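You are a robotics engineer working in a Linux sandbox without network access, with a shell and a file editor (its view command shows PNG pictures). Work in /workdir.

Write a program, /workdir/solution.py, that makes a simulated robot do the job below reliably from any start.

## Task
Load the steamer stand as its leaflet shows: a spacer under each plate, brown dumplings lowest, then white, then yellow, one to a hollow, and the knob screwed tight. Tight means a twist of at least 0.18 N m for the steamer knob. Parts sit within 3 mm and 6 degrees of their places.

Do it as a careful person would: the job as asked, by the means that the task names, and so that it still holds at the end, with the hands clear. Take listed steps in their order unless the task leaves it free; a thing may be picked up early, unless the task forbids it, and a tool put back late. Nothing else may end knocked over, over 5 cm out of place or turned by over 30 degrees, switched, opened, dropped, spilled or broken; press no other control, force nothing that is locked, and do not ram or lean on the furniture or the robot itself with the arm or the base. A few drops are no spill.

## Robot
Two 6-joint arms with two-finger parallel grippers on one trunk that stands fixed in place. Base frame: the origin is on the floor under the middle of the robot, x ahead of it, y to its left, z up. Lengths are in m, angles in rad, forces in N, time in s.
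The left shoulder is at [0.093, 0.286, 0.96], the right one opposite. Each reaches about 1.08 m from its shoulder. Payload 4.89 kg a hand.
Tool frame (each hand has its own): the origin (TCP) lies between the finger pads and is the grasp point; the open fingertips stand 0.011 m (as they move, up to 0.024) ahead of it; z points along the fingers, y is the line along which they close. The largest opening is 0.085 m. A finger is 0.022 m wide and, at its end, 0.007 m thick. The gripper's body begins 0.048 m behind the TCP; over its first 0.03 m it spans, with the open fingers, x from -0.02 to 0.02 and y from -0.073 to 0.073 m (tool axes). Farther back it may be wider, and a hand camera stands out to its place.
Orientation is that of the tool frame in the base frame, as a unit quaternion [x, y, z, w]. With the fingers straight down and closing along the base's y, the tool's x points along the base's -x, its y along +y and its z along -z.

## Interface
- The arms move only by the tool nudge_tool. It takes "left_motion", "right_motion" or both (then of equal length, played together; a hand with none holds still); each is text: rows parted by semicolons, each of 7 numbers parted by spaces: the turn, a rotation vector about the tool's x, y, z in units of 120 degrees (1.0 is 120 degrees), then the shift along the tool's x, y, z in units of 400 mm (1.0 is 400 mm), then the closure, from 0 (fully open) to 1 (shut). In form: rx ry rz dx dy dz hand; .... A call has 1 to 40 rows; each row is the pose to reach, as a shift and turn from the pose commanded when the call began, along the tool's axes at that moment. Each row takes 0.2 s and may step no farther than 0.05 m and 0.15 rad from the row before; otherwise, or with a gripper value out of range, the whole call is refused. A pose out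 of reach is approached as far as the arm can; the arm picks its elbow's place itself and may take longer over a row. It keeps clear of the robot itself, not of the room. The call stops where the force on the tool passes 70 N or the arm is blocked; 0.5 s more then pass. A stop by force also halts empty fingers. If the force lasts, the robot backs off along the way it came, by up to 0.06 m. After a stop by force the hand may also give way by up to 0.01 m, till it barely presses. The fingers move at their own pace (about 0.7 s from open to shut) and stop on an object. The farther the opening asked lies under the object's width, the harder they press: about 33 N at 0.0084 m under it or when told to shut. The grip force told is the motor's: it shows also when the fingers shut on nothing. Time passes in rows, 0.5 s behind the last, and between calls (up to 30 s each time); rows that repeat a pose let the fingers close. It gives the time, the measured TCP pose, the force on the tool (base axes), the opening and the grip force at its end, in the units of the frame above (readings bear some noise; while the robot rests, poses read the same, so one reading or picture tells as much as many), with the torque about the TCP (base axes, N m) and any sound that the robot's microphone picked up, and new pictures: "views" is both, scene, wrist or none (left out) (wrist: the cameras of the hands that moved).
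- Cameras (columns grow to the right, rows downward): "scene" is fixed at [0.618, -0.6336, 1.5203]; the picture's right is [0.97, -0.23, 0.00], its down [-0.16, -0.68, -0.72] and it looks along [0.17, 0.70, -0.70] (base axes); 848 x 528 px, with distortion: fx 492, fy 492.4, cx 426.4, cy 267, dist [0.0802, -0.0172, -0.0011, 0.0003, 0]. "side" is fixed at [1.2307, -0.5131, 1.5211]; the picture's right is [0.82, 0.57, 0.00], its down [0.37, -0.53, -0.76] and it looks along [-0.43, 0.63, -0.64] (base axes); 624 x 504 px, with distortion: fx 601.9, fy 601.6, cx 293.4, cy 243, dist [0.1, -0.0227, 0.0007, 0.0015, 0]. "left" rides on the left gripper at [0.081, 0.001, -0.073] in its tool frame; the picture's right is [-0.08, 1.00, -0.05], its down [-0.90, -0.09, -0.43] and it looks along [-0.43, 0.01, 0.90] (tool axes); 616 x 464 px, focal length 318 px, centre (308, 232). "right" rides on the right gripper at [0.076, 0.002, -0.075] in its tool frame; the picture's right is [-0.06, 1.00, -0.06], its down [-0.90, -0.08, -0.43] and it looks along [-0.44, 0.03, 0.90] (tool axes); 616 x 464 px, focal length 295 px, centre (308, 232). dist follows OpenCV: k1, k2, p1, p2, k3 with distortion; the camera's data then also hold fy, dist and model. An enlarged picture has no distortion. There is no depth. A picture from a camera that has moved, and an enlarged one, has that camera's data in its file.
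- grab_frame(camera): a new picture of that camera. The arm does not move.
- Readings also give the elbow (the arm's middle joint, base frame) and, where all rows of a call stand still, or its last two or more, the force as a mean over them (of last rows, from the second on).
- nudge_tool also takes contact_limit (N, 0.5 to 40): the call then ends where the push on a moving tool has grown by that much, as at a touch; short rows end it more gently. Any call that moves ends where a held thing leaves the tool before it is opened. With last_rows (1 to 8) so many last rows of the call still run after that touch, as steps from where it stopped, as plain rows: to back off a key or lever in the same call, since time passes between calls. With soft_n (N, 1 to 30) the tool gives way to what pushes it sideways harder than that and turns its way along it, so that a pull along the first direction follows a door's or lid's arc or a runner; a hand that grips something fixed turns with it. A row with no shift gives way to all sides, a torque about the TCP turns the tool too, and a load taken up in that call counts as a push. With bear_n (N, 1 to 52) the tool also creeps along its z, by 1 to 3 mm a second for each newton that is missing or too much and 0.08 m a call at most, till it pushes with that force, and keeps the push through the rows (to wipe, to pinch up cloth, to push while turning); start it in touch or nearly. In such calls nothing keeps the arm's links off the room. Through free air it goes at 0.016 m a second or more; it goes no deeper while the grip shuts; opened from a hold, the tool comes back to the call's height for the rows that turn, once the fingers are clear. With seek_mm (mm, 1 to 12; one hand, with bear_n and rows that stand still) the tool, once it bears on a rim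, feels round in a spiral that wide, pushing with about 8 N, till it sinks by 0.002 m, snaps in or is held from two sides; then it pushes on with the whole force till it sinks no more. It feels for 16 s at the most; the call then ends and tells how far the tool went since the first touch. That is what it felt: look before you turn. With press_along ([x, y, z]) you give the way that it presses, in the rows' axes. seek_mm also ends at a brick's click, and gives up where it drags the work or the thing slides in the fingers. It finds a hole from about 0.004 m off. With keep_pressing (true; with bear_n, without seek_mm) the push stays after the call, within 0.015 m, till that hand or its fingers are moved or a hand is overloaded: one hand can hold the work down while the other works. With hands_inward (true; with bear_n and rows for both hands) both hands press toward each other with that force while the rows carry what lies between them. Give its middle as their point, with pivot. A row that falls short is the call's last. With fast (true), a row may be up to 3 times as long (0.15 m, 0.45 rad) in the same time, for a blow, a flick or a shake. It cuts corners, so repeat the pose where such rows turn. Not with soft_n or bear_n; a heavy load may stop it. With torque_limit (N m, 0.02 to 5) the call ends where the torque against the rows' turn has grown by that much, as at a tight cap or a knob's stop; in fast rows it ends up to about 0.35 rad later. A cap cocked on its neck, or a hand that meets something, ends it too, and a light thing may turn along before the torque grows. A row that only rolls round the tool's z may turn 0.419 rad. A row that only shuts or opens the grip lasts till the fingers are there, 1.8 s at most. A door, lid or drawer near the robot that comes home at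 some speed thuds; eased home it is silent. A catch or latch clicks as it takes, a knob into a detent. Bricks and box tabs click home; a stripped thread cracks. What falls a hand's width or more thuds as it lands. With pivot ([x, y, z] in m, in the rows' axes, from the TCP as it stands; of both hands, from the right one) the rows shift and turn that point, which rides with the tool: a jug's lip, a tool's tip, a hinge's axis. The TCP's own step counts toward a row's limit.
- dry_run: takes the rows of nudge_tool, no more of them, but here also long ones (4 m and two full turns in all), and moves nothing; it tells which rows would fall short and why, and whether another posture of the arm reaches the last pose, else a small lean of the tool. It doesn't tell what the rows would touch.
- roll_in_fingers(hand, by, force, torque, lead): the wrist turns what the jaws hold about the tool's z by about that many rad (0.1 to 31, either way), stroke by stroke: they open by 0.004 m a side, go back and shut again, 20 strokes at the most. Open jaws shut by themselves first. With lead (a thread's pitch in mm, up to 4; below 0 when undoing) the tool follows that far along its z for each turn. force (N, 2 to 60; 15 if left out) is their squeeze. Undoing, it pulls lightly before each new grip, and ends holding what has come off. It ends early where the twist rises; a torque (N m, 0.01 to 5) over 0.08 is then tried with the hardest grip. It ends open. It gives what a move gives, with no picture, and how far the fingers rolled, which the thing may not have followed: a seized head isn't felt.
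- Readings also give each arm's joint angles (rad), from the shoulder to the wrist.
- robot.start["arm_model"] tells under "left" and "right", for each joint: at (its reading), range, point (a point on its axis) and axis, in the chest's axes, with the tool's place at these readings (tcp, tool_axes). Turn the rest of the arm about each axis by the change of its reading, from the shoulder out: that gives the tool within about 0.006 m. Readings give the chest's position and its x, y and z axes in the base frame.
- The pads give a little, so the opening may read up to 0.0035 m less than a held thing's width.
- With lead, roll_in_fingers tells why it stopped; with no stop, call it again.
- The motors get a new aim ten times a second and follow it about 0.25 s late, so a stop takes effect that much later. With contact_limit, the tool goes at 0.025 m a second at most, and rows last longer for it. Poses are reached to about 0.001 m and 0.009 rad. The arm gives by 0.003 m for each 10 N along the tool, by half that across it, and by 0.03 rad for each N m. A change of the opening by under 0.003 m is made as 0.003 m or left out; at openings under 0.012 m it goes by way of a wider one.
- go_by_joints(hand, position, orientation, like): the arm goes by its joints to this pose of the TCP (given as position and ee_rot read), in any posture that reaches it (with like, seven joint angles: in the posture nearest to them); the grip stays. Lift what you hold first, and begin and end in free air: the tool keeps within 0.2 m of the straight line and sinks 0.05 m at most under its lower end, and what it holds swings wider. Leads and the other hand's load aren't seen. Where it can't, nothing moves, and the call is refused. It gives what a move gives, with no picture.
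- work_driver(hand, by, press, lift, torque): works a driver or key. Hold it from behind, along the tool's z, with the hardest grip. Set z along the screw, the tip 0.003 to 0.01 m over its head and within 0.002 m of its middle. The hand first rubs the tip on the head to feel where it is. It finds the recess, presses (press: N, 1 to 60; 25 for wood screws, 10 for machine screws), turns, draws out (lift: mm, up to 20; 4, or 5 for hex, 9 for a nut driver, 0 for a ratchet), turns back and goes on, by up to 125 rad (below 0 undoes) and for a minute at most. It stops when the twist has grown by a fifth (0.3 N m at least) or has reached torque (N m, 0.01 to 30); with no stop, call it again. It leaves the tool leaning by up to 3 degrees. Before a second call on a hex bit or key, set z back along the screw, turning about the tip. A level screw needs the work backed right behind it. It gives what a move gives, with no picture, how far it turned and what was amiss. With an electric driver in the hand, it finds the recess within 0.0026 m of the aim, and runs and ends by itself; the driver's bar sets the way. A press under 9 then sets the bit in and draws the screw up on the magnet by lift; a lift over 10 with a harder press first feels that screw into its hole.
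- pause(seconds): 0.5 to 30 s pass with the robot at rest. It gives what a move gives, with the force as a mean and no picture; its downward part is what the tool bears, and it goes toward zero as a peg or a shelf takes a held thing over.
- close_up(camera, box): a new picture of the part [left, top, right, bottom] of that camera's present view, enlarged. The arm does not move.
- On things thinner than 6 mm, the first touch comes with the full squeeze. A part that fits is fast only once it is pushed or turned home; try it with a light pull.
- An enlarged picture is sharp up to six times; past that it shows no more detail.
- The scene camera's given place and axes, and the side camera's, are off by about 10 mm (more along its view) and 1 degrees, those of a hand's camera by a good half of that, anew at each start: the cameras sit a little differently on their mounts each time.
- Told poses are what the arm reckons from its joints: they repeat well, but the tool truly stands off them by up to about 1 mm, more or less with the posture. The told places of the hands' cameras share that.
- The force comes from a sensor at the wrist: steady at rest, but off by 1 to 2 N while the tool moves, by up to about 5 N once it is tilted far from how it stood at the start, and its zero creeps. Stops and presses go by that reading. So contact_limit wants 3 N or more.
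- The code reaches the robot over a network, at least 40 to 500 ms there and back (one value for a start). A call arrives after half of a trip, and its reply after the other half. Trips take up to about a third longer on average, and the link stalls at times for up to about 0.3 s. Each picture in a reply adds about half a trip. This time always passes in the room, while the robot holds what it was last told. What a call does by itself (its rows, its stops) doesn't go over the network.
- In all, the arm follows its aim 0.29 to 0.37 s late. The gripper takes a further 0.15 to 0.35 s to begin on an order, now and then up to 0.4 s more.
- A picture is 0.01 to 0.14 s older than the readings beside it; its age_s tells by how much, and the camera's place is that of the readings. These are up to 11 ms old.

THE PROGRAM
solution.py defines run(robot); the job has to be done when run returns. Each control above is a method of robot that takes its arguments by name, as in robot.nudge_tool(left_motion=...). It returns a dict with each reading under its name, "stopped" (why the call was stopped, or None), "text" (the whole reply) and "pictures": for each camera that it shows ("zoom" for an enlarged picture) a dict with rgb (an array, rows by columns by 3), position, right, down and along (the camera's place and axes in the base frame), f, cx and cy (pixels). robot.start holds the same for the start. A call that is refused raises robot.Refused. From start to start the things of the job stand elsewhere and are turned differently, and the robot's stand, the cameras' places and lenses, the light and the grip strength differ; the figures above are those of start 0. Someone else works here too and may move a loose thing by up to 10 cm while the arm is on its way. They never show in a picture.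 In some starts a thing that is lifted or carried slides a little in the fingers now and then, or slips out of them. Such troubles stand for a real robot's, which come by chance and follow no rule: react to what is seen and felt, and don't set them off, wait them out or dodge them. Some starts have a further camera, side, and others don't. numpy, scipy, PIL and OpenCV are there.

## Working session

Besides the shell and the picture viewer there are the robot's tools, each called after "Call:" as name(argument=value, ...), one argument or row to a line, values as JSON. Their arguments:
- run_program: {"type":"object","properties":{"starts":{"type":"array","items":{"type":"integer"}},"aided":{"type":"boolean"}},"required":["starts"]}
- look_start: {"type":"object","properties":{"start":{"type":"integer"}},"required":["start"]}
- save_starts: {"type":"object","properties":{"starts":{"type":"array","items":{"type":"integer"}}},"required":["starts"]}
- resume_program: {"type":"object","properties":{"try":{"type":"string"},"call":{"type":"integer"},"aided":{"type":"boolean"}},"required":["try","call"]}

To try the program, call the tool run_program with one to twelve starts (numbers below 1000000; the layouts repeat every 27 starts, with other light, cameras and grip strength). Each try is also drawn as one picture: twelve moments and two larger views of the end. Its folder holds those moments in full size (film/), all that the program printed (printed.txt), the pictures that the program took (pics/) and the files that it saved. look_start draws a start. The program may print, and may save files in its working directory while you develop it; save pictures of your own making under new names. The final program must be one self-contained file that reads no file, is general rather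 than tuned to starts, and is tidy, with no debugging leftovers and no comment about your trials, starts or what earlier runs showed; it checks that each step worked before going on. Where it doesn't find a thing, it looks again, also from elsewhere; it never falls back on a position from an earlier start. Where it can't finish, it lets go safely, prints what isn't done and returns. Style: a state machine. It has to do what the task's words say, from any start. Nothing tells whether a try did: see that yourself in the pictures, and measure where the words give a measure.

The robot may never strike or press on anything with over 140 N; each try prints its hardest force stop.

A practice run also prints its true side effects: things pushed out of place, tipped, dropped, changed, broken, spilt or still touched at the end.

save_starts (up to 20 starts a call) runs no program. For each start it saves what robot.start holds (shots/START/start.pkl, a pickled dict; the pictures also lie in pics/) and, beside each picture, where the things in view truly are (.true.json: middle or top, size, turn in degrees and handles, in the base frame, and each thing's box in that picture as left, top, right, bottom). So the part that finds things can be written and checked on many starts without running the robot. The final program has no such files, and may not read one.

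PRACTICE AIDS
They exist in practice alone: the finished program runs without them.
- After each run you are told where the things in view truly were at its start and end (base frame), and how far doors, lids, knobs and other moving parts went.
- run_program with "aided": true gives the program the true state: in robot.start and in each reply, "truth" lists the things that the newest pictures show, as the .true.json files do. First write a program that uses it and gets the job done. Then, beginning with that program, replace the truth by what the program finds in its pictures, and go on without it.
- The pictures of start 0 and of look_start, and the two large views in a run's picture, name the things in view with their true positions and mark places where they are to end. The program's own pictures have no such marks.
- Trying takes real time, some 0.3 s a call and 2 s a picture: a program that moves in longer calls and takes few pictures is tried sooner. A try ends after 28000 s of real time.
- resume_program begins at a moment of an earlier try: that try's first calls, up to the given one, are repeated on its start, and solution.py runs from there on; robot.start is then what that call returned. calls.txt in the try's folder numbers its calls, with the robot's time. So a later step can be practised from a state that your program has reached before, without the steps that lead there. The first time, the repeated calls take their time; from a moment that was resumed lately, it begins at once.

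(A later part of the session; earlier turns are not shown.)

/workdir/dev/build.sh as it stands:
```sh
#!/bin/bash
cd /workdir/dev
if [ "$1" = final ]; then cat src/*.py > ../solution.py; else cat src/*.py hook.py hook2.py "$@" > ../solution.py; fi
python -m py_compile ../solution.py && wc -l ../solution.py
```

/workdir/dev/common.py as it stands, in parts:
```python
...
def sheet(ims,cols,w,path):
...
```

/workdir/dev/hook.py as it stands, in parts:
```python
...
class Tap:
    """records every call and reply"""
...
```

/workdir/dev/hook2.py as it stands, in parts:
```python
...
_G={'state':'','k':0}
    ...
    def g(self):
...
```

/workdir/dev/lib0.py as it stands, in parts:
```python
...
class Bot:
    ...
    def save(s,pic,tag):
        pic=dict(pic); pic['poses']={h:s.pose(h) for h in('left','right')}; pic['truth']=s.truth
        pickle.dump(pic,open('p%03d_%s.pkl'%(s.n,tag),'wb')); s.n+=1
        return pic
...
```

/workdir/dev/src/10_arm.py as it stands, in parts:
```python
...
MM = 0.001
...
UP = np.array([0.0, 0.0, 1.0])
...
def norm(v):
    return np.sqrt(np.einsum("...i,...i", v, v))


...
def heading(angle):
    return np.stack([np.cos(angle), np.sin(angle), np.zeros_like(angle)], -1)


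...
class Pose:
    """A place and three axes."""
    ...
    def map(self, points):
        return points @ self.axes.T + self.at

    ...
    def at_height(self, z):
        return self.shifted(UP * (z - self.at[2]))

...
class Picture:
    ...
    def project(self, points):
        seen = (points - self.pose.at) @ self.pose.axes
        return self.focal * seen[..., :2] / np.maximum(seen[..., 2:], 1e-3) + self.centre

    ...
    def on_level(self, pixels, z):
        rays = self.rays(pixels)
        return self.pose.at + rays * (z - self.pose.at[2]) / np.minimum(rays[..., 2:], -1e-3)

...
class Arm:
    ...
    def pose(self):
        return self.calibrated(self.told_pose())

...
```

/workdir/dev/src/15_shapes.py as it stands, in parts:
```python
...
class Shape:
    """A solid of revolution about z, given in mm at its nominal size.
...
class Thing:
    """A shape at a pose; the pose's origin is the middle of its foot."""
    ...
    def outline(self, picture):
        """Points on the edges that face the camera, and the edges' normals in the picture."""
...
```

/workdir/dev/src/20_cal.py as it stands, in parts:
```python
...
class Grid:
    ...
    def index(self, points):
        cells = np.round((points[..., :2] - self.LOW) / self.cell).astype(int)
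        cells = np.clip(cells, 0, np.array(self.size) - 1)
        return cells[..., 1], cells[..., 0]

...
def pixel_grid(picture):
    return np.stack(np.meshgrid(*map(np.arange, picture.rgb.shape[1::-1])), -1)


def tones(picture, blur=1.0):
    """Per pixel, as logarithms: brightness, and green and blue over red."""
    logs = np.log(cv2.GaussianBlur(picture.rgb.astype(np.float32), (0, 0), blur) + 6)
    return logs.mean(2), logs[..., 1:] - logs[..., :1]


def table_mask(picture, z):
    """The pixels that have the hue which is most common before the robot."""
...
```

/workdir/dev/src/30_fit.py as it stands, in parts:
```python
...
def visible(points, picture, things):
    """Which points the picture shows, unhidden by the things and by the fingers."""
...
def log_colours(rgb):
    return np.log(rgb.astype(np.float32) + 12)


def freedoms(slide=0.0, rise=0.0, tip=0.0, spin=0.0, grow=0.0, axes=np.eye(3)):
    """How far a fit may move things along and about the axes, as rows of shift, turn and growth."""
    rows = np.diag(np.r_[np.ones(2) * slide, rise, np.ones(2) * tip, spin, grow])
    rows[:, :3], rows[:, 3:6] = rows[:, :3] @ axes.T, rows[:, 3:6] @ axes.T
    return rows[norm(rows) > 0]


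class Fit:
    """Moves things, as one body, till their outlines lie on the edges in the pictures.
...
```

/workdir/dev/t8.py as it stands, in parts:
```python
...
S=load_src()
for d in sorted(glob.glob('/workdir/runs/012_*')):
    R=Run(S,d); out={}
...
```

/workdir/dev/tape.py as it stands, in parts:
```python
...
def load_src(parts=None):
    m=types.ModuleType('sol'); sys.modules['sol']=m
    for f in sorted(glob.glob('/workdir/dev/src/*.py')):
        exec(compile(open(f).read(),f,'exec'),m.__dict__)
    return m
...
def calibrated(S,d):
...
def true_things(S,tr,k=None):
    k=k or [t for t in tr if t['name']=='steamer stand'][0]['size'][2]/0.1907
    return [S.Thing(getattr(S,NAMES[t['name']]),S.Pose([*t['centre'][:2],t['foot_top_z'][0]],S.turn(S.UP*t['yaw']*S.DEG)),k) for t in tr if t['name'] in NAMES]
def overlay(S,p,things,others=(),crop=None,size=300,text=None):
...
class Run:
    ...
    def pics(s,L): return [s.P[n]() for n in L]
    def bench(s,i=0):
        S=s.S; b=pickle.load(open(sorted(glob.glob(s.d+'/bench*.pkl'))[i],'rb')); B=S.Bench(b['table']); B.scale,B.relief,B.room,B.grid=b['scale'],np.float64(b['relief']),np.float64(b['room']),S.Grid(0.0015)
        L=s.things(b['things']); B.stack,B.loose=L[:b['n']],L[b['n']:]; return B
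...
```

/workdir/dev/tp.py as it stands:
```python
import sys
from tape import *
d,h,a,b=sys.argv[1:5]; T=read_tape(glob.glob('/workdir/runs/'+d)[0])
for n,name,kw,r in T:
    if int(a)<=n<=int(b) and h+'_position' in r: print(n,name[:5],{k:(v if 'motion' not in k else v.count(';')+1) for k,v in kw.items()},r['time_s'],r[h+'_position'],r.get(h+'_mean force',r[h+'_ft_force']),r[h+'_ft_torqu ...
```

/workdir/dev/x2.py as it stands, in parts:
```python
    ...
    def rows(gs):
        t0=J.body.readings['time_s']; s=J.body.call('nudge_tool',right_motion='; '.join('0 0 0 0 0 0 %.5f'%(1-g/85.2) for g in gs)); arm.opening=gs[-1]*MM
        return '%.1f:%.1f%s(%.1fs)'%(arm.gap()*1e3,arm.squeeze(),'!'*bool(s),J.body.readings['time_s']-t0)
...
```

```bash
cd /workdir/dev; ls cache; grep -c . ../runs/012_start1/log.txt; sed -n 1,45p ../runs/012_start1/log.txt | cut -c1-100 | awk '{print $2,$3,$4}' | tr '\n' ';'; cat > t9.py <<'E'
from tape import *
S=load_src()
def tone(l): return np.stack([l.mean(-1),l[...,0]-l[...,1],l[...,1]-l[...,2]],-1)
ds=sorted(glob.glob('/workdir/runs/008_*'))+['/workdir/runs/'+x for x in('012_start1','012_start2','006_start6','006_start41')]
A=[]
for d in ds:
    try: body,pics,z,P,T=calibrated(S,d)
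    except Exception as e: print(d,e); continue
    tr={}
    for n,name,kw,rep in T[:45]:
        for t in rep.get('truth') or []: tr[(t['name'],tuple(np.round(t['centre'],2)))]=t
    things=true_things(S,list(tr.values()))
    for arm in body.arms:
        ps=[p for p in pics if p.arm is arm]
        tab=np.median([np.median(S.log_colours(p.rgb)[S.table_mask(p,z)],0) for p in ps],0); row=[tone(tab)]
        for sh in (S.PLATE,S.STAND,S.WHITE,S.BROWN,S.YELLOW,S.KNOB):
            L=[]
            for t in things:
                if t.shape is sh:
                    for p in ps:
                        if np.linalg.norm(p.pose.at-t.middle)>0.6: continue
                        pts=t.middle+0.75*(t.outline(p)[0]-t.middle) if sh is not S.STAND else t.pose.map(0.05*S.heading(np.arange(60)*.1)+0.007*S.UP)
                        c,r=np.round(p.project(pts[S.visible(pts,p,[o for o in things if o is not t])])).astype(int).T
                        L.append(S.log_colours(cv2.blur(p.rgb,(3,3))[r,c]))
            L=np.concatenate(L) if L else []
            row.append(np.median(tone(L),0) if len(L)>30 else np.full(3,np.nan))
        A.append(row)
A=np.array(A); np.save('cache/tones.npy',A)
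for i,r in enumerate(['table','plate','stand','white']):
    D=A-A[:,i:i+1]; print('ref',r)
    for j,n in enumerate(['table','plate','stand','white','brown','yellow','knob']):
        if j!=i: print('  ',n,np.round(np.nanmean(D[:,j],0),2),np.round(np.nanstd(D[:,j],0),3),np.isfinite(D[:,j,0]).sum())
E
python t9.py
```

```text
008_start0.pkl
008_start15.pkl
008_start17.pkl
008_start20.pkl
008_start24.pkl
008_start3.pkl
008_start5.pkl
008_start7.pkl
bench_start0.pkl
bench_start15.pkl
bench_start17.pkl
bench_start20.pkl
bench_start24.pkl
bench_start3.pkl
bench_start5.pkl
bench_start7.pkl
233
#0 t=0.0 ;stand q=0.67 at;stand q=0.28 at;stand q=0.21 at;plate q=0.72 at;plate q=0.71 at;plate q=0.69 at;brown q=0.64 at;brown q=0.63 at;brown q=0.68 at;brown q=0.69 at;white q=0.96 at;white q=0.95 at;white q=0.86 at;white q=0.87 at;yellow q=0.70 at;yellow q=0.58 at;yellow q=0.64 at;yellow q=0.65 at;spacer q=0.82 at;spacer q=0.80 at;spacer q=0.76 at;knob q=0.61 at;#33 t=37.7 ;stand [0.964 0.038;#33 t=37.7 ;stand q=0.68 at;#37 t=72.2 ;stand q=0.72 at;stand q=0.77 at;stand q=0.77 at;8.4 squeeze 38.8;#43 t=79.2 ;stand q=0.73 at;stand q=0.73 at;8.4 squeeze 39.0;#47 t=86.3 ;8.4 squeeze 38.5;#48 t=88.9 ;#50 t=92.1 ;stand q=0.68 at;#52 t=92.1 ;spacer [ 0.595;#52 t=92.1 ;spacer q=0.88 at;/workdir/runs/006_start6 [Errno 2] No such file or directory: '/workdir/runs/006_start6/tape.pkl'
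/workdir/runs/006_start41 [Errno 2] No such file or directory: '/workdir/runs/006_start41/tape.pkl'
ref table
   plate [ 0.53  0.17 -0.03] [0.176 0.037 0.031] 15
   stand [ 0.44  0.15 -0.  ] [0.212 0.054 0.031] 19
   white [ 0.75  0.17 -0.02] [0.094 0.029 0.029] 17
   brown [-0.02  0.48  0.3 ] [0.093 0.051 0.063] 18
   yellow [0.32 0.32 0.62] [0.086 0.045 0.074] 15
   knob [nan nan nan] [nan nan nan] 0
ref plate
   table [-0.53 -0.17  0.03] [0.176 0.037 0.031] 15
   stand [-0.1  -0.03  0.02] [0.354 0.073 0.023] 15
   white [ 0.2  0.  -0. ] [0.158 0.012 0.019] 12
   brown [-0.58  0.3   0.32] [0.127 0.037 0.058] 13
   yellow [-0.23  0.15  0.63] [0.168 0.03  0.071] 10
   knob [nan nan nan] [nan nan nan] 0
ref stand
   table [-0.44 -0.15  0.  ] [0.212 0.054 0.031] 19
   plate [ 0.1   0.03 -0.02] [0.354 0.073 0.023] 15
   white [ 0.29  0.02 -0.03] [0.237 0.056 0.023] 16
   brown [-0.46  0.34  0.3 ] [0.253 0.075 0.051] 17
   yellow [-0.13  0.17  0.61] [0.231 0.065 0.066] 14
   knob [nan nan nan] [nan nan nan] 0
ref white
   table [-0.75 -0.17  0.02] [0.094 0.029 0.029] 17
   plate [-0.2 -0.   0. ] [0.158 0.012 0.019] 12
   stand [-0.29 -0.02  0.03] [0.237 0.056 0.023] 16
   brown [-0.77  0.31  0.33] [0.061 0.039 0.045] 17
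   yellow [-0.43  0.15  0.64] [0.068 0.028 0.072] 15
   knob [nan nan nan] [nan nan nan] 0/workdir/dev/t9.py:32: RuntimeWarning: Mean of empty slice
  if j!=i: print('  ',n,np.round(np.nanmean(D[:,j],0),2),np.round(np.nanstd(D[:,j],0),3),np.isfinite(D[:,j,0]).sum())
numpy/lib/_nanfunctions_impl.py:2015: RuntimeWarning: Degrees of freedom <= 0 for slice.
  var = nanvar(a, axis=axis, dtype=dtype, out=out, ddof=ddof,
```

```bash
cd /workdir/dev; cat > t9.py <<'E'
from tape import *
S=load_src()
def tone(l): return np.stack([l.mean(-1),l[...,0]-l[...,1],l[...,1]-l[...,2]],-1)
for d in sorted(glob.glob('/workdir/runs/012_*')):
    R=Run(S,d); B=R.bench(); out={}
    kind={n:name for n,name,kw,rep in R.T}
    for k,f in R.fits.items():
        T=R.things(f['out']); t=T[0]
        if f['state'] in('calibrate','survey'): continue
        O=R.things(f['others'])+T
        for n in f['pics']:
            p=R.P[n](); px=S.pixel_grid(p)[8::16,8::16].reshape(-1,2); g=p.on_level(px,B.table)
            ok=(B.room[B.grid.index(g)]>0.02)&(g[:,0]>0.62)&(g[:,0]<1.0)
            if ok.sum()<30: continue
            ok[ok]=S.visible(g[ok],p,O)
            if ok.sum()>200: out.setdefault((p.arm.name,kind[n][:4]),{})[n]=np.median(tone(S.log_colours(cv2.blur(p.rgb,(5,5))[px[ok,1],px[ok,0]])),0)
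    print(R.name,[np.round(tone(a.table_colour),2) for a in R.body.arms])
    for k,v in sorted(out.items()):
        v=np.array(list(v.values())); print('  ',k,len(v),np.round(np.median(v,0),2),np.round(np.median(np.abs(v-np.median(v,0)),0),3))
E
python t9.py
```

```text
1 [array([ 4.4 , -0.14,  0.13], dtype=float32), array([ 4.24, -0.1 ,  0.08], dtype=float32)]
   ('left', 'clos') 4 [ 4.43 -0.14  0.2 ] [0.014 0.001 0.001]
   ('right', 'clos') 5 [ 4.23 -0.12  0.22] [0.095 0.015 0.003]
   ('right', 'grab') 5 [ 4.18 -0.08  0.1 ] [0.102 0.009 0.01 ]
15 [array([ 4.32, -0.14,  0.16], dtype=float32), array([ 4.49, -0.2 ,  0.15], dtype=float32)]
   ('left', 'clos') 28 [ 4.32 -0.16  0.07] [0.051 0.005 0.002]
   ('left', 'grab') 6 [ 4.22 -0.13  0.15] [0.065 0.003 0.009]
   ('right', 'clos') 17 [ 4.33 -0.18  0.05] [0.053 0.009 0.009]
   ('right', 'grab') 8 [ 4.52 -0.18  0.13] [0.078 0.007 0.006]
17 [array([ 4.45, -0.04,  0.13], dtype=float32), array([ 4.4 , -0.07,  0.15], dtype=float32)]
   ('left', 'clos') 47 [ 4.43 -0.04  0.12] [0.032 0.002 0.002]
   ('left', 'grab') 9 [ 4.36 -0.04  0.13] [0.07  0.004 0.002]
   ('right', 'clos') 35 [ 4.4  -0.03  0.13] [0.055 0.005 0.003]
   ('right', 'grab') 10 [ 4.43 -0.07  0.14] [0.061 0.004 0.006]
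2 [array([ 4.38, -0.18,  0.06], dtype=float32), array([ 4.33, -0.19,  0.15], dtype=float32)]
   ('left', 'clos') 30 [ 4.34 -0.18  0.04] [0.026 0.002 0.001]
   ('left', 'grab') 8 [ 4.37 -0.17  0.06] [0.054 0.005 0.006]
   ('right', 'clos') 28 [ 4.2  -0.15  0.06] [0.047 0.007 0.002]
   ('right', 'grab') 9 [ 4.25 -0.18  0.15] [0.042 0.008 0.006]
24 [array([ 4.31, -0.16,  0.18], dtype=float32), array([ 4.41, -0.15,  0.19], dtype=float32)]
   ('left', 'clos') 16 [ 4.38 -0.19  0.18] [0.06  0.005 0.003]
   ('left', 'grab') 5 [ 4.27 -0.15  0.19] [0.03  0.005 0.007]
   ('right', 'clos') 11 [ 4.35 -0.18  0.18] [0.04  0.004 0.008]
   ('right', 'grab') 7 [ 4.38 -0.17  0.2 ] [0.027 0.003 0.004]
7 [array([ 4.4 , -0.14,  0.14], dtype=float32), array([ 4.48, -0.18,  0.13], dtype=float32)]
   ('left', 'clos') 6 [ 4.32 -0.16  0.14] [0.091 0.004 0.001]
   ('left', 'grab') 6 [ 4.41 -0.16  0.15] [0.034 0.002 0.   ]
   ('right', 'clos') 11 [ 4.28 -0.12  0.14] [0.045 0.016 0.001]
   ('right', 'grab') 3 [ 4.5  -0.15  0.13] [0.042 0.005 0.   ]
```

```bash
cd /workdir/dev; cat > t9.py <<'E'
from tape import *
S=load_src(); MM=.001
TIP=S.Shape("rod",[[(4,0),(4,38.6),(2.6,40)]],[9],8,rings=[(0,0,40,2.6,45,90)])
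ims=[]
for d in sorted(glob.glob('/workdir/runs/012_*')):
    R=Run(S,d); calls={n:(name,kw,rep) for n,name,kw,rep in R.T}
    for k,f in R.fits.items():
        T=R.things(f['out'])
        if f['state']=='carry' and T[0].shape is S.STAND and R.fits[k-1]['state']=='carry' and R.fits[k-1]['out'][0][0] in('spacer','plate','knob'):
            g=R.fits[k-2]; held=R.things(g['out'])[0]; st=T[0]
            tip=S.Thing(TIP,S.Pose(st.top-S.UP*TIP.height*st.scale),st.scale); pics=R.pics(g['pics'])
            fit=S.Fit([tip],pics,S.freedoms(slide=1.5*MM,rise=1.5*MM),[held])
            fit2=S.Fit([tip],pics+R.pics(f['pics']),S.freedoms(slide=1.5*MM,rise=1.5*MM),[held])
            n=max(f['pics'])+1; hand=None; tries=[]
            for m in range(n,n+22):
                if m not in calls: break
                name,kw,rep=calls[m]
                if name!='nudge_tool' or kw.get('contact_limit')==12: break
                hand=[x for x in kw if 'motion' in x][0].split('_')[0]; p0=np.array(calls[min(g['pics'])-1][2][hand+'_position'])
                if kw.get('contact_limit')==4:
                    off=held.pose.at+np.array(rep[hand+'_position'])-p0-fit2.thing.top
                    tries.append('%.1f,%.1f,%.0f%s'%(*off*1e3,'!'*bool(rep['stopped'])))
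            print(R.name,held.shape.name[:5],'q%.2f'%fit.quality,np.round((fit.thing.top-st.top)*1e3,1),np.round((fit2.thing.top-st.top)*1e3,1),' '.join(tries))
            if R.name=='2': ims+=[overlay(S,p,[held,fit2.thing],[],crop=2.2 if held.shape is S.SPACER else 1.1) for p in pics]
sheet(ims,5,300,'/workdir/pics/a.png')
E
python t9.py
```

```text
1 space q0.57 [ 0.1  0.7 -0.5] [ 0.3  0.6 -0.5] 0.5,0.6,-6! 2.6,1.0,0! -1.0,-0.0,-9
1 plate q0.55 [ 0.5  0.3 -1.4] [ 0.4  0.2 -1.3] -0.2,0.6,-8
15 space q0.68 [ 0.7 -0.1 -0.1] [ 0.7 -0.1 -0.1] 0.3,-0.2,-1! 2.0,-0.5,0! -1.0,-0.0,-10
15 plate q0.72 [ 0.9 -0.7 -0.3] [ 0.6 -1.2 -1.6] 1.2,0.9,-8
15 space q0.66 [ 1.6 -0.6 -0.2] [ 1.6 -0.7 -0.2] -0.2,-0.3,-10
15 plate q0.66 [ 1.4 -1.3 -1.2] [ 1.4 -1.4 -0.8] 0.4,0.5,-9
17 space q0.68 [ 0.4  0.2 -0.3] [ 0.4  0.1 -0.2] 0.1,-0.1,-9
17 plate q0.59 [ 0.3 -0.3 -0.7] [ 0.4 -0.3 -0.8] 1.0,0.2,-8
17 space q0.64 [ 1.2 -0.3 -0.3] [ 1.2 -0.3 -0.3] -0.3,0.2,-9
17 plate q0.57 [ 0.9 -0.5 -0.4] [ 1.1 -0.4 -0.3] -0.6,0.8,-9
17 space q0.66 [ 1.1 -0.1  0.1] [ 1.1 -0.1  0.1] -0.2,0.4,-10
17 plate q0.54 [ 1.2 -0.6 -0.3] [ 1.  -1.  -2.3] 0.0,1.2,-7
17 knob q0.42 [ 1.9 -0.1 -0.6] [ 1.5 -1.  -0.3] 0.5,1.2,-9!
2 space q0.68 [-0.4  0.4  0.1] [-0.3  0.3  0. ] -0.4,-0.1,-9
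2 plate q0.61 [-0.2  0.1 -0.1] [-0.1  0.1  0.5] -0.2,-0.8,-1! 1.9,0.3,0! -1.6,-0.9,-10
2 space q0.68 [ 0.2 -0.5 -0.1] [ 0.2 -0.6 -0. ] -0.2,0.9,-10
2 plate q0.70 [ 0.4 -0.2  0.5] [ 0.1 -0.8 -1.9] -0.0,0.2,-6! 1.6,0.9,2! -2.4,1.1,2! 0.4,1.7,2! -1.2,-1.6,2! -1.0,2.2,2! 0.4,-1.0,-8
2 space q0.69 [-0.  -0.4 -0.1] [-0.  -0.4 -0.1] 0.5,0.6,-1! 1.2,0.5,-1! -2.2,0.4,0! 1.3,1.0,-1! -1.3,-0.3,-0! -1.1,2.0,-0! 0.7,-0.6,-7!
24 space q0.67 [0.4 0.1 0.2] [0.3 0.1 0.3] 0.2,-0.0,-9
24 plate q0.62 [0.1 0.  0. ] [ 0.  -0.2 -0.6] -0.1,-0.1,-9
7 space q0.38 [-1.  -2.  -0.8] [-1. -2. -1.] 
7 space q0.40 [-2.  -0.6  1.3] [-1.9 -0.6  1.2] 
```

View /workdir/pics/a.png

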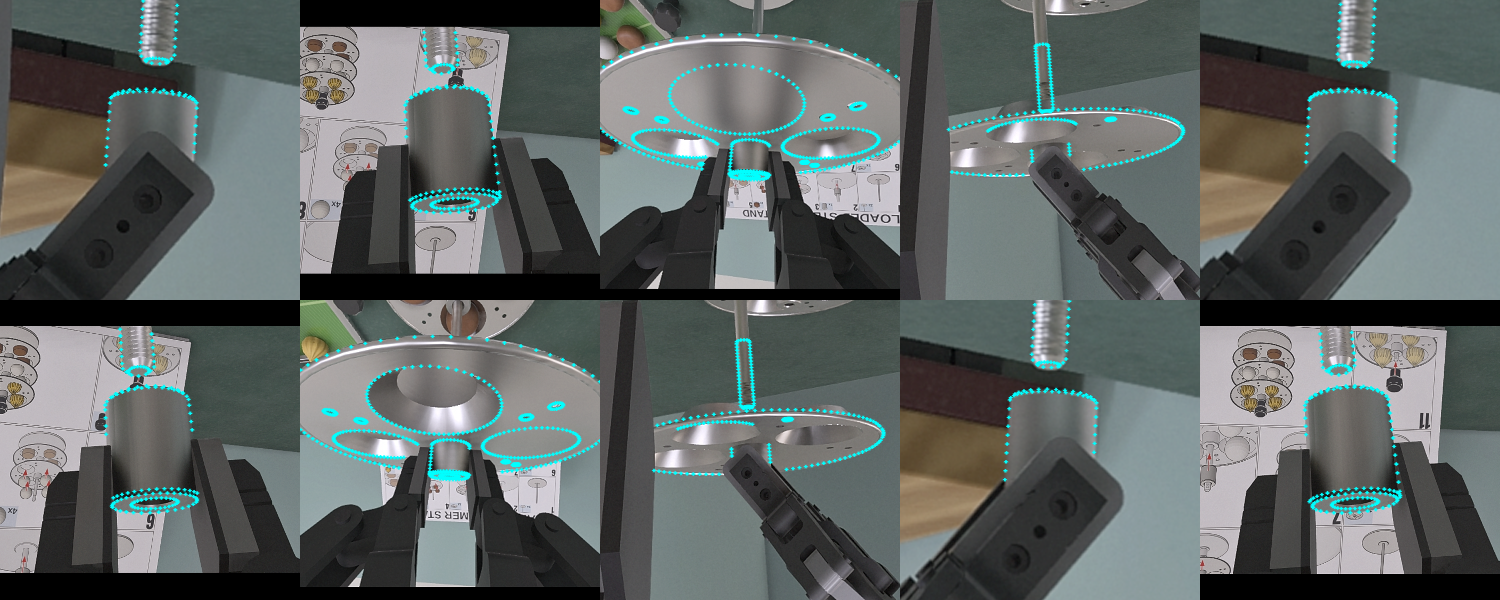

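```bash
cd /workdir/dev; cat > x3.py <<'E'

def run(robot):
    _G['tap']=Tap(robot); r=_G['tap']; R=r.start
    def pose(R): return Pose(R['right_position'],Rotation.from_quat(R['right_ee_rot']).as_matrix())
    P0=pose(R); cur=[P0]
    def go(p,step=0.01,settle=0,**k):
        n=max(int(np.ceil(norm(p-cur[0].at)/step)),1); rows=[]
        for i in list(range(1,n+1))+[n]*settle:
            d=cur[0].axes.T@((p-cur[0].at)*i/n)/0.4; rows.append('0 0 0 %f %f %f 1'%tuple(d))
        R=r.nudge_tool(right_motion='; '.join(rows),**k)
        cur[0]=pose(R) if R['stopped'] or 'bear_n' in k else Pose(p,P0.axes); return R
    k=0
    for rad in (0,0.8,0.8,0.8,1.5,1.5,1.5,1.5,2.2,2.2,2.2):
        k+=1; o=rad*MM*heading(np.array(k*2.2)); R=go(P0.at+o,settle=3); f0=np.array(R['right_mean force'])
        R=go(P0.at+o-0.02*UP,step=2*MM,contact_limit=14); s=R['stopped']; R=go(cur[0].at,settle=3)
        print(np.round(o[:2]*1e3,1),np.round((pose(R).at-P0.at)*1e3,1),'!'*bool(s),np.round(np.array(R['right_mean force'])-f0,1))
        go(P0.at+o)
    for rad in (1.5,3,3):
        k+=1; o=rad*MM*heading(np.array(k*2.2)); go(P0.at+o); R=go(P0.at+o-0.006*UP,settle=3); f0=np.array(R['right_mean force']); t=R['time_s']
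        R=go(cur[0].at,settle=2,bear_n=8,seek_mm=5,press_along=list(P0.axes.T@-UP)); s=R['stopped']; R=go(cur[0].at,settle=3)
        print('seek',np.round(o[:2]*1e3,1),np.round((pose(R).at-P0.at)*1e3,1),(s or '')[:150],np.round(np.array(R['right_mean force'])-f0,1),round(R['time_s']-t))
        go(cur[0].at_height(P0.at[2]).at,step=5*MM)
E
./build.sh x3.py; grep -n THREAD ../runs/012_start2/log.txt
```

```text
1635 ../solution.py
57:THREAD  #68 t=119.6
78:THREAD  #91 t=161.2
195:THREAD  #203 t=327.1
216:THREAD  #224 t=363.3
338:THREAD  #352 t=546.3
```

Call:
resume_program(
  try="012_start2",
  call=353,
  aided=true,
)

```text
start 2: the program ran to its end; ended at 676 s after 59 calls; force stops 0; side effects: ds spacer2 is still touched; picture: runs/020_start2/film.png
truly, at the start (base frame, m): steamer stand middle [0.848, 0.023, 0.828], turned 90.0 degrees; spacer tube middle [0.913, -0.114, 0.745], turned -155.0 degrees; steamer plate middle [0.681, 0.131, 0.748], turned 175.0 degrees; jaggery dumpling middle [0.765, -0.184, 0.748], turned 115.0 degrees; jaggery dumpling middle [0.879, -0.186, 0.748], turned -33.0 degrees; jaggery dumpling middle [0.751, -0.378, 0.748], turned 113.0 degrees; jaggery dumpling middle [0.823, -0.213, 0.748], turned 80.0 degrees; spacer tube middle [0.66, -0.388, 0.745], turned -146.0 degrees; steamer plate middle [0.719, 0.38, 0.748], turned -69.0 degrees; rice dumpling middle [0.763, -0.325, 0.753], turned 14.0 degrees; rice dumpling middle [0.821, -0.264, 0.753], turned 158.0 degrees; rice dumpling middle [0.828, -0.311, 0.753], turned -8.0 degrees; rice dumpling middle [0.817, -0.386, 0.753], turned -128.0 degrees; spacer tube middle [0.958, -0.304, 0.745], turned 123.0 degrees; steamer plate middle [0.879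, 0.269, 0.748], turned -51.0 degrees; saffron dumpling middle [0.778, -0.243, 0.755], turned 175.0 degrees
truly, at the end (base frame, m): steamer stand middle [0.786, 0.001, 0.828], turned 89.0 degrees; spacer tube middle [0.786, 0.001, 0.811], turned -134.0 degrees; steamer plate middle [0.786, 0.001, 0.838], turned 178.0 degrees; jaggery dumpling middle [0.744, 0.003, 0.783], turned 143.0 degrees; jaggery dumpling middle [0.83, -0.001, 0.783], turned 54.0 degrees; jaggery dumpling middle [0.789, 0.044, 0.783], turned 33.0 degrees; jaggery dumpling middle [0.786, -0.042, 0.783], turned 78.0 degrees; spacer tube middle [0.786, 0.001, 0.757], turned -116.0 degrees; steamer plate middle [0.787, 0.001, 0.784], turned -92.0 degrees; rice dumpling middle [0.784, -0.042, 0.842], turned 57.0 degrees; rice dumpling middle [0.829, 0.0, 0.842], turned 171.0 degrees; rice dumpling middle [0.743, 0.002, 0.842], turned 50.0 degrees; rice dumpling middle [0.789, 0.044, 0.842], turned -175.0 degrees; spacer tube middle [0.786, 0.001, 0.944], turned 125.0 degrees; steamer plate middle [0.879, 0.269, 0.748], turned -51.0 degrees; saffron dumpling middle [0.778, -0.243, 0.755], turned 175.0 degrees
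[-0.  0.] [ -0.1  -0.2 -20.4]  [-0.2  0.8  0.4]
[-0.2 -0.8] [ -0.3  -0.4 -20.7]  [-0.1 -0.4  0.6]
[0.8 0.2] [ 1.   0.2 -9.4] ! [ 0.1 -0.5 -0.2]
[-0.6  0.5] [-1.7  0.8 -9.6] ! [-0.5  0.1 -0.2]
[ 0.  -1.5] [ -0.4  -1.5 -19.8]  [-0.   0.6 -1.3]
[1.2 0.9] [ 1.5  0.4 -9.5] ! [ 0.4 -0.2  0.6]
[-1.4  0.5] [ -1.    0.  -20.8]  [ 1.4 -1.4  1.6]
[ 0.5 -1.4] [ -0.4  -1.3 -20.7]  [ 0.1  0.3 -0.2]
[1.3 1.8] [ 0.5  1.9 -9.5] ! [0. 0. 0.]
[-2.2 -0. ] [ -1.4  -0.8 -20.6]  [-0.5  0.4  0. ]
[ 1.3 -1.8] [ 1.4 -2.3 -9.4] ! [ 0.8 -0.3  1.1]
seek [0.4 1.4] [ -0.7  -0.8 -79.2] stopped in row 3 (right hand): it sank and bears again, or is held from two sides; the commanded pose is now the measured one [0.  0.  0.6] 10
seek [-2.8 -1. ] [ -1.   -1.1 -79.1] stopped in row 3 (right hand): it sank and bears again, or is held from two sides; the commanded pose is now the measured one [-0.4  0.4  0. ] 10
seek [ 2.4 -1.7] [ -0.5  -0.8 -79.3] stopped in row 3 (right hand): it sank and bears again, or is held from two sides; the commanded pose is now the measured one [-1.   0.4  1. ] 11
```

```bash
cd /workdir/dev; ls ../runs/012_start17 | grep -v '^f[0-9]'; grep -n -A26 '^THREAD' ../runs/012_start17/log.txt | tail -26 | cut -c1-230; python tp.py 012_start17 right 488 512 | cut -c1-200; cat ../runs/020_start2/log.txt | tail -3; grep -n -B3 -A3 'left the tool' ../runs/012_start1/log.txt | cut -c1-150
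```

```text
bench0033.pkl
bench0142.pkl
bench0505.pkl
calls.txt
film
film.png
fits.pkl
log.txt
pics
printed.txt
solution.py
tape.pkl
399-  fit214 yellow q=0.66 at [ 0.7816 -0.1881  0.7965] moved [ 0.3  0.  -0.5] tilt 0.1 truth: d=[ 0.6 -0.1 -1.5] tilt=0
400-  fit215 yellow q=0.64 at [ 0.7812 -0.1874  0.7966] moved [-0.1  0.7 -0.5] tilt 6.2 truth: d=[ 0.2  0.6 -1.4] tilt=0
401-   gap 33.9 squeeze 3.7 force [-0.6 -1.  -1. ] att [-15.    0.2  -0.2]
402-CARRY  #411 t=662.4
403-  fit216 yellow q=0.66 at [0.7088 0.041  0.9772] moved [ 0.1 -1.6  0.5] tilt 0.1 truth: d=[ 0.8 -1.   0.2] tilt=0
404-  fit217 yellow q=0.65 at [0.7072 0.0427 0.9773] moved [-1.5  0.1  0.5] tilt 4.0 truth: d=[-0.8  0.7  0.3] tilt=0
405-  fit218 stand+14 q=0.62 at [0.7536 0.0449 0.8519] moved [-0.5  0.5  0. ] tilt 0.2 truth: d=[-1.4  0.9 -0.1] tilt=0
406-   gap 33.9 squeeze 4.0 force [-0.81  0.06 -0.06] att [32.   0.3 -0.3]
407-LOWER  #416 t=666.9
408-   gap 33.9 squeeze 3.4 force [-0.7 -0.7  0.9] att [32.   0.3 -0.3]
409-RELEASE  #417 t=671.2
--
538:THREAD  #555 t=880.6
539-   #556 nudge_tool t=885.3: stopped in row 9 (left hand): the force on the tool changed by as much as was asked
540-SCREW  #556 t=885.3
541-   #557 roll_in_fingers t=954.1: fingers rolled: 18.326 | strokes: 7
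542-   #560 roll_in_fingers t=1019.8: fingers rolled: 15.708 | strokes: 6
543-   #563 roll_in_fingers t=1044.7: fingers rolled: 1.414 | strokes: 3 | stopped: the twist at the wrist rose to the torque asked for
544-   #566 roll_in_fingers t=1057.8: fingers rolled: 0.0 | strokes: 2 | stopped: the twist at the wrist rose to the torque asked for
545-   #569 roll_in_fingers t=1071.4: fingers rolled: 0.0 | strokes: 2 | stopped: the twist at the wrist rose to the torque asked for
546-RELEASE  #571 t=1071.4
547-INSPECT  #573 t=1074.8
548-  fit289 knob q=0.75 at [0.7545 0.0443 0.9569] moved [ 0.5 -0.3  0. ] tilt 0.0 
549-PLAN  #575 t=1074.8
550-   left knob [0.754 0.045 0.957] att [-8.  0.  0.] load cpu 0.0
551-WITHDRAW  #575 t=1074.8
490 nudge {'left_motion': 9, 'right_motion': 9} 770.9 [0.7999, -0.2492, 1.0299] [0.92, -1.74, -1.19] [0.22, -0.06, 0.12] 0.0851 0.0
493 nudge {'left_motion': 25, 'right_motion': 25} 777.1 [0.7496, -0.3293, 1.0498] [0.01, -0.65, 0.25] [0.1, -0.06, -0.01] 0.0851 0.0
496 nudge {'left_motion': 9, 'right_motion': 9} 780.0 [0.8794, -0.4494, 1.0896] [-1.21, -0.87, 1.01] [0.15, -0.19, -0.05] 0.0851 0.0
499 nudge {'left_motion': 12, 'right_motion': 12} 783.6 [0.6188, -0.4492, 1.0292] [0.59, -0.98, -1.68] [0.09, 0.06, 0.01] 0.0851 0.1
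502 nudge {'left_motion': 19} 796.1 [0.6191, -0.4492, 1.0291] [0.56, -0.91, -1.63] [0.09, 0.0, 0.03] 0.0851 0.0
503 nudge {'right_motion': 20} 800.9 [0.5198, -0.4992, 1.0894] [0.13, -0.58, 0.97] [-0.04, 0.02, 0.0] 0.0851 0.0
506 nudge {'right_motion': 24} 812.1 [0.9002, -0.2058, 0.8432] [-0.9, -0.9, 1.1] [0.14, -0.14, 0.02] 0.0851 0.0
507 nudge {'right_motion': 1} 813.6 [0.9003, -0.2058, 0.8433] [-0.85, -0.78, 1.06] [0.12, -0.16, 0.01] 0.0479 0.1
509 nudge {'contact_limit': 4, 'right_motion': 12} 817.0 [0.9002, -0.2058, 0.7833] [-0.3, -1.3, 0.5] [0.19, -0.06, 0.02] 0.0479 0.1
511 nudge {'right_motion': 2} 818.8 [0.9002, -0.2058, 0.784] [-0.39, -1.27, 1.13] [0.18, -0.05, 0.02] 0.0339 4.0
512 nudge {'right_motion': 4} 820.3 [0.9, -0.2058, 0.8082] [-0.4, -0.9, -0.4] [0.13, -0.06, -0.01] 0.0339 4.2
   #47 nudge_tool t=636.7: the right tool went since the first touch: [-0.0006, -0.0023, -0.0695] | stopped in row 3 (right hand): it sank and bears again, or is held from two sides
   #52 nudge_tool t=652.9: the right tool went since the first touch: [0.0022, 0.0004, -0.0694] | stopped in row 3 (right hand): it sank and bears again, or is held from two sides
   #57 nudge_tool t=670.6: the right tool went since the first touch: [-0.0022, 0.001, -0.0695] | stopped in row 3 (right hand): it sank and bears again, or is held from two sides
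117-  fit65 brown  q=0.90 at [ 0.7165 -0.3487  0.7587] moved [ 0.1 -0.1  0. ] tilt 0.0 truth: d=[0.5 0.3 0.7] tilt=0
118-GRASP  #125 t=219.7
119-  fit66 brown  q=0.89 at [ 0.7161 -0.3489  0.7599] moved [-0.4 -0.3  1.1] tilt 0.0 truth: d=[0.1 0.1 1.9] tilt=0
120:   #129 nudge_tool t=226.7: stopped in row 2 (right hand): the held thing left the tool
121:   #130 nudge_tool t=228.3: stopped in row 2 (right hand): the held thing left the tool
122-  fit67 brown  q=0.76 at [ 0.7163 -0.3479  0.7835] moved [-0.3  0.9 -1.5] tilt 0.1 truth: d=[0.3 1.1 0.5] tilt=0
123-  fit68 brown  q=0.80 at [ 0.7163 -0.3476  0.7834] moved [-0.3  1.1 -1.6] tilt 0.6 truth: d=[0.3 1.4 0.4] tilt=0
124-   gap 30.0 squeeze 1.6 force [-0.2  0.2 -0.4] att [ 15.  -16.1  -0. ]
--
146-  fit80 brown  q=0.72 at [ 0.7409 -0.1621  0.784 ] moved [ 0.2  1.3 -1.2] tilt 0.9 truth: d=[-0.1  0.9 -0. ] tilt=0
147-   gap 33.4 squeeze 2.0 force [-0.2 -0.2 -0.5] att [15.2  0.   0.1]
148-CARRY  #152 t=256.8
149:   #153 nudge_tool t=260.8: heard: thud | stopped in row 12 (right hand): the held thing left the tool
150:  !! Setback('the right arm did not arrive (stopped in row 12 (right hand): the held thing left the tool; the commanded pose is now the measured o
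151-RECOVER  #153 t=260.8
152-SURVEY  #155 t=266.2
153-  fit81 stand+4 q=0.68 at [ 0.8908 -0.5099  0.8446] moved [0. 0. 0.] tilt 0.3 truth: d=[-0.2  0.1  0.6] tilt=0
```

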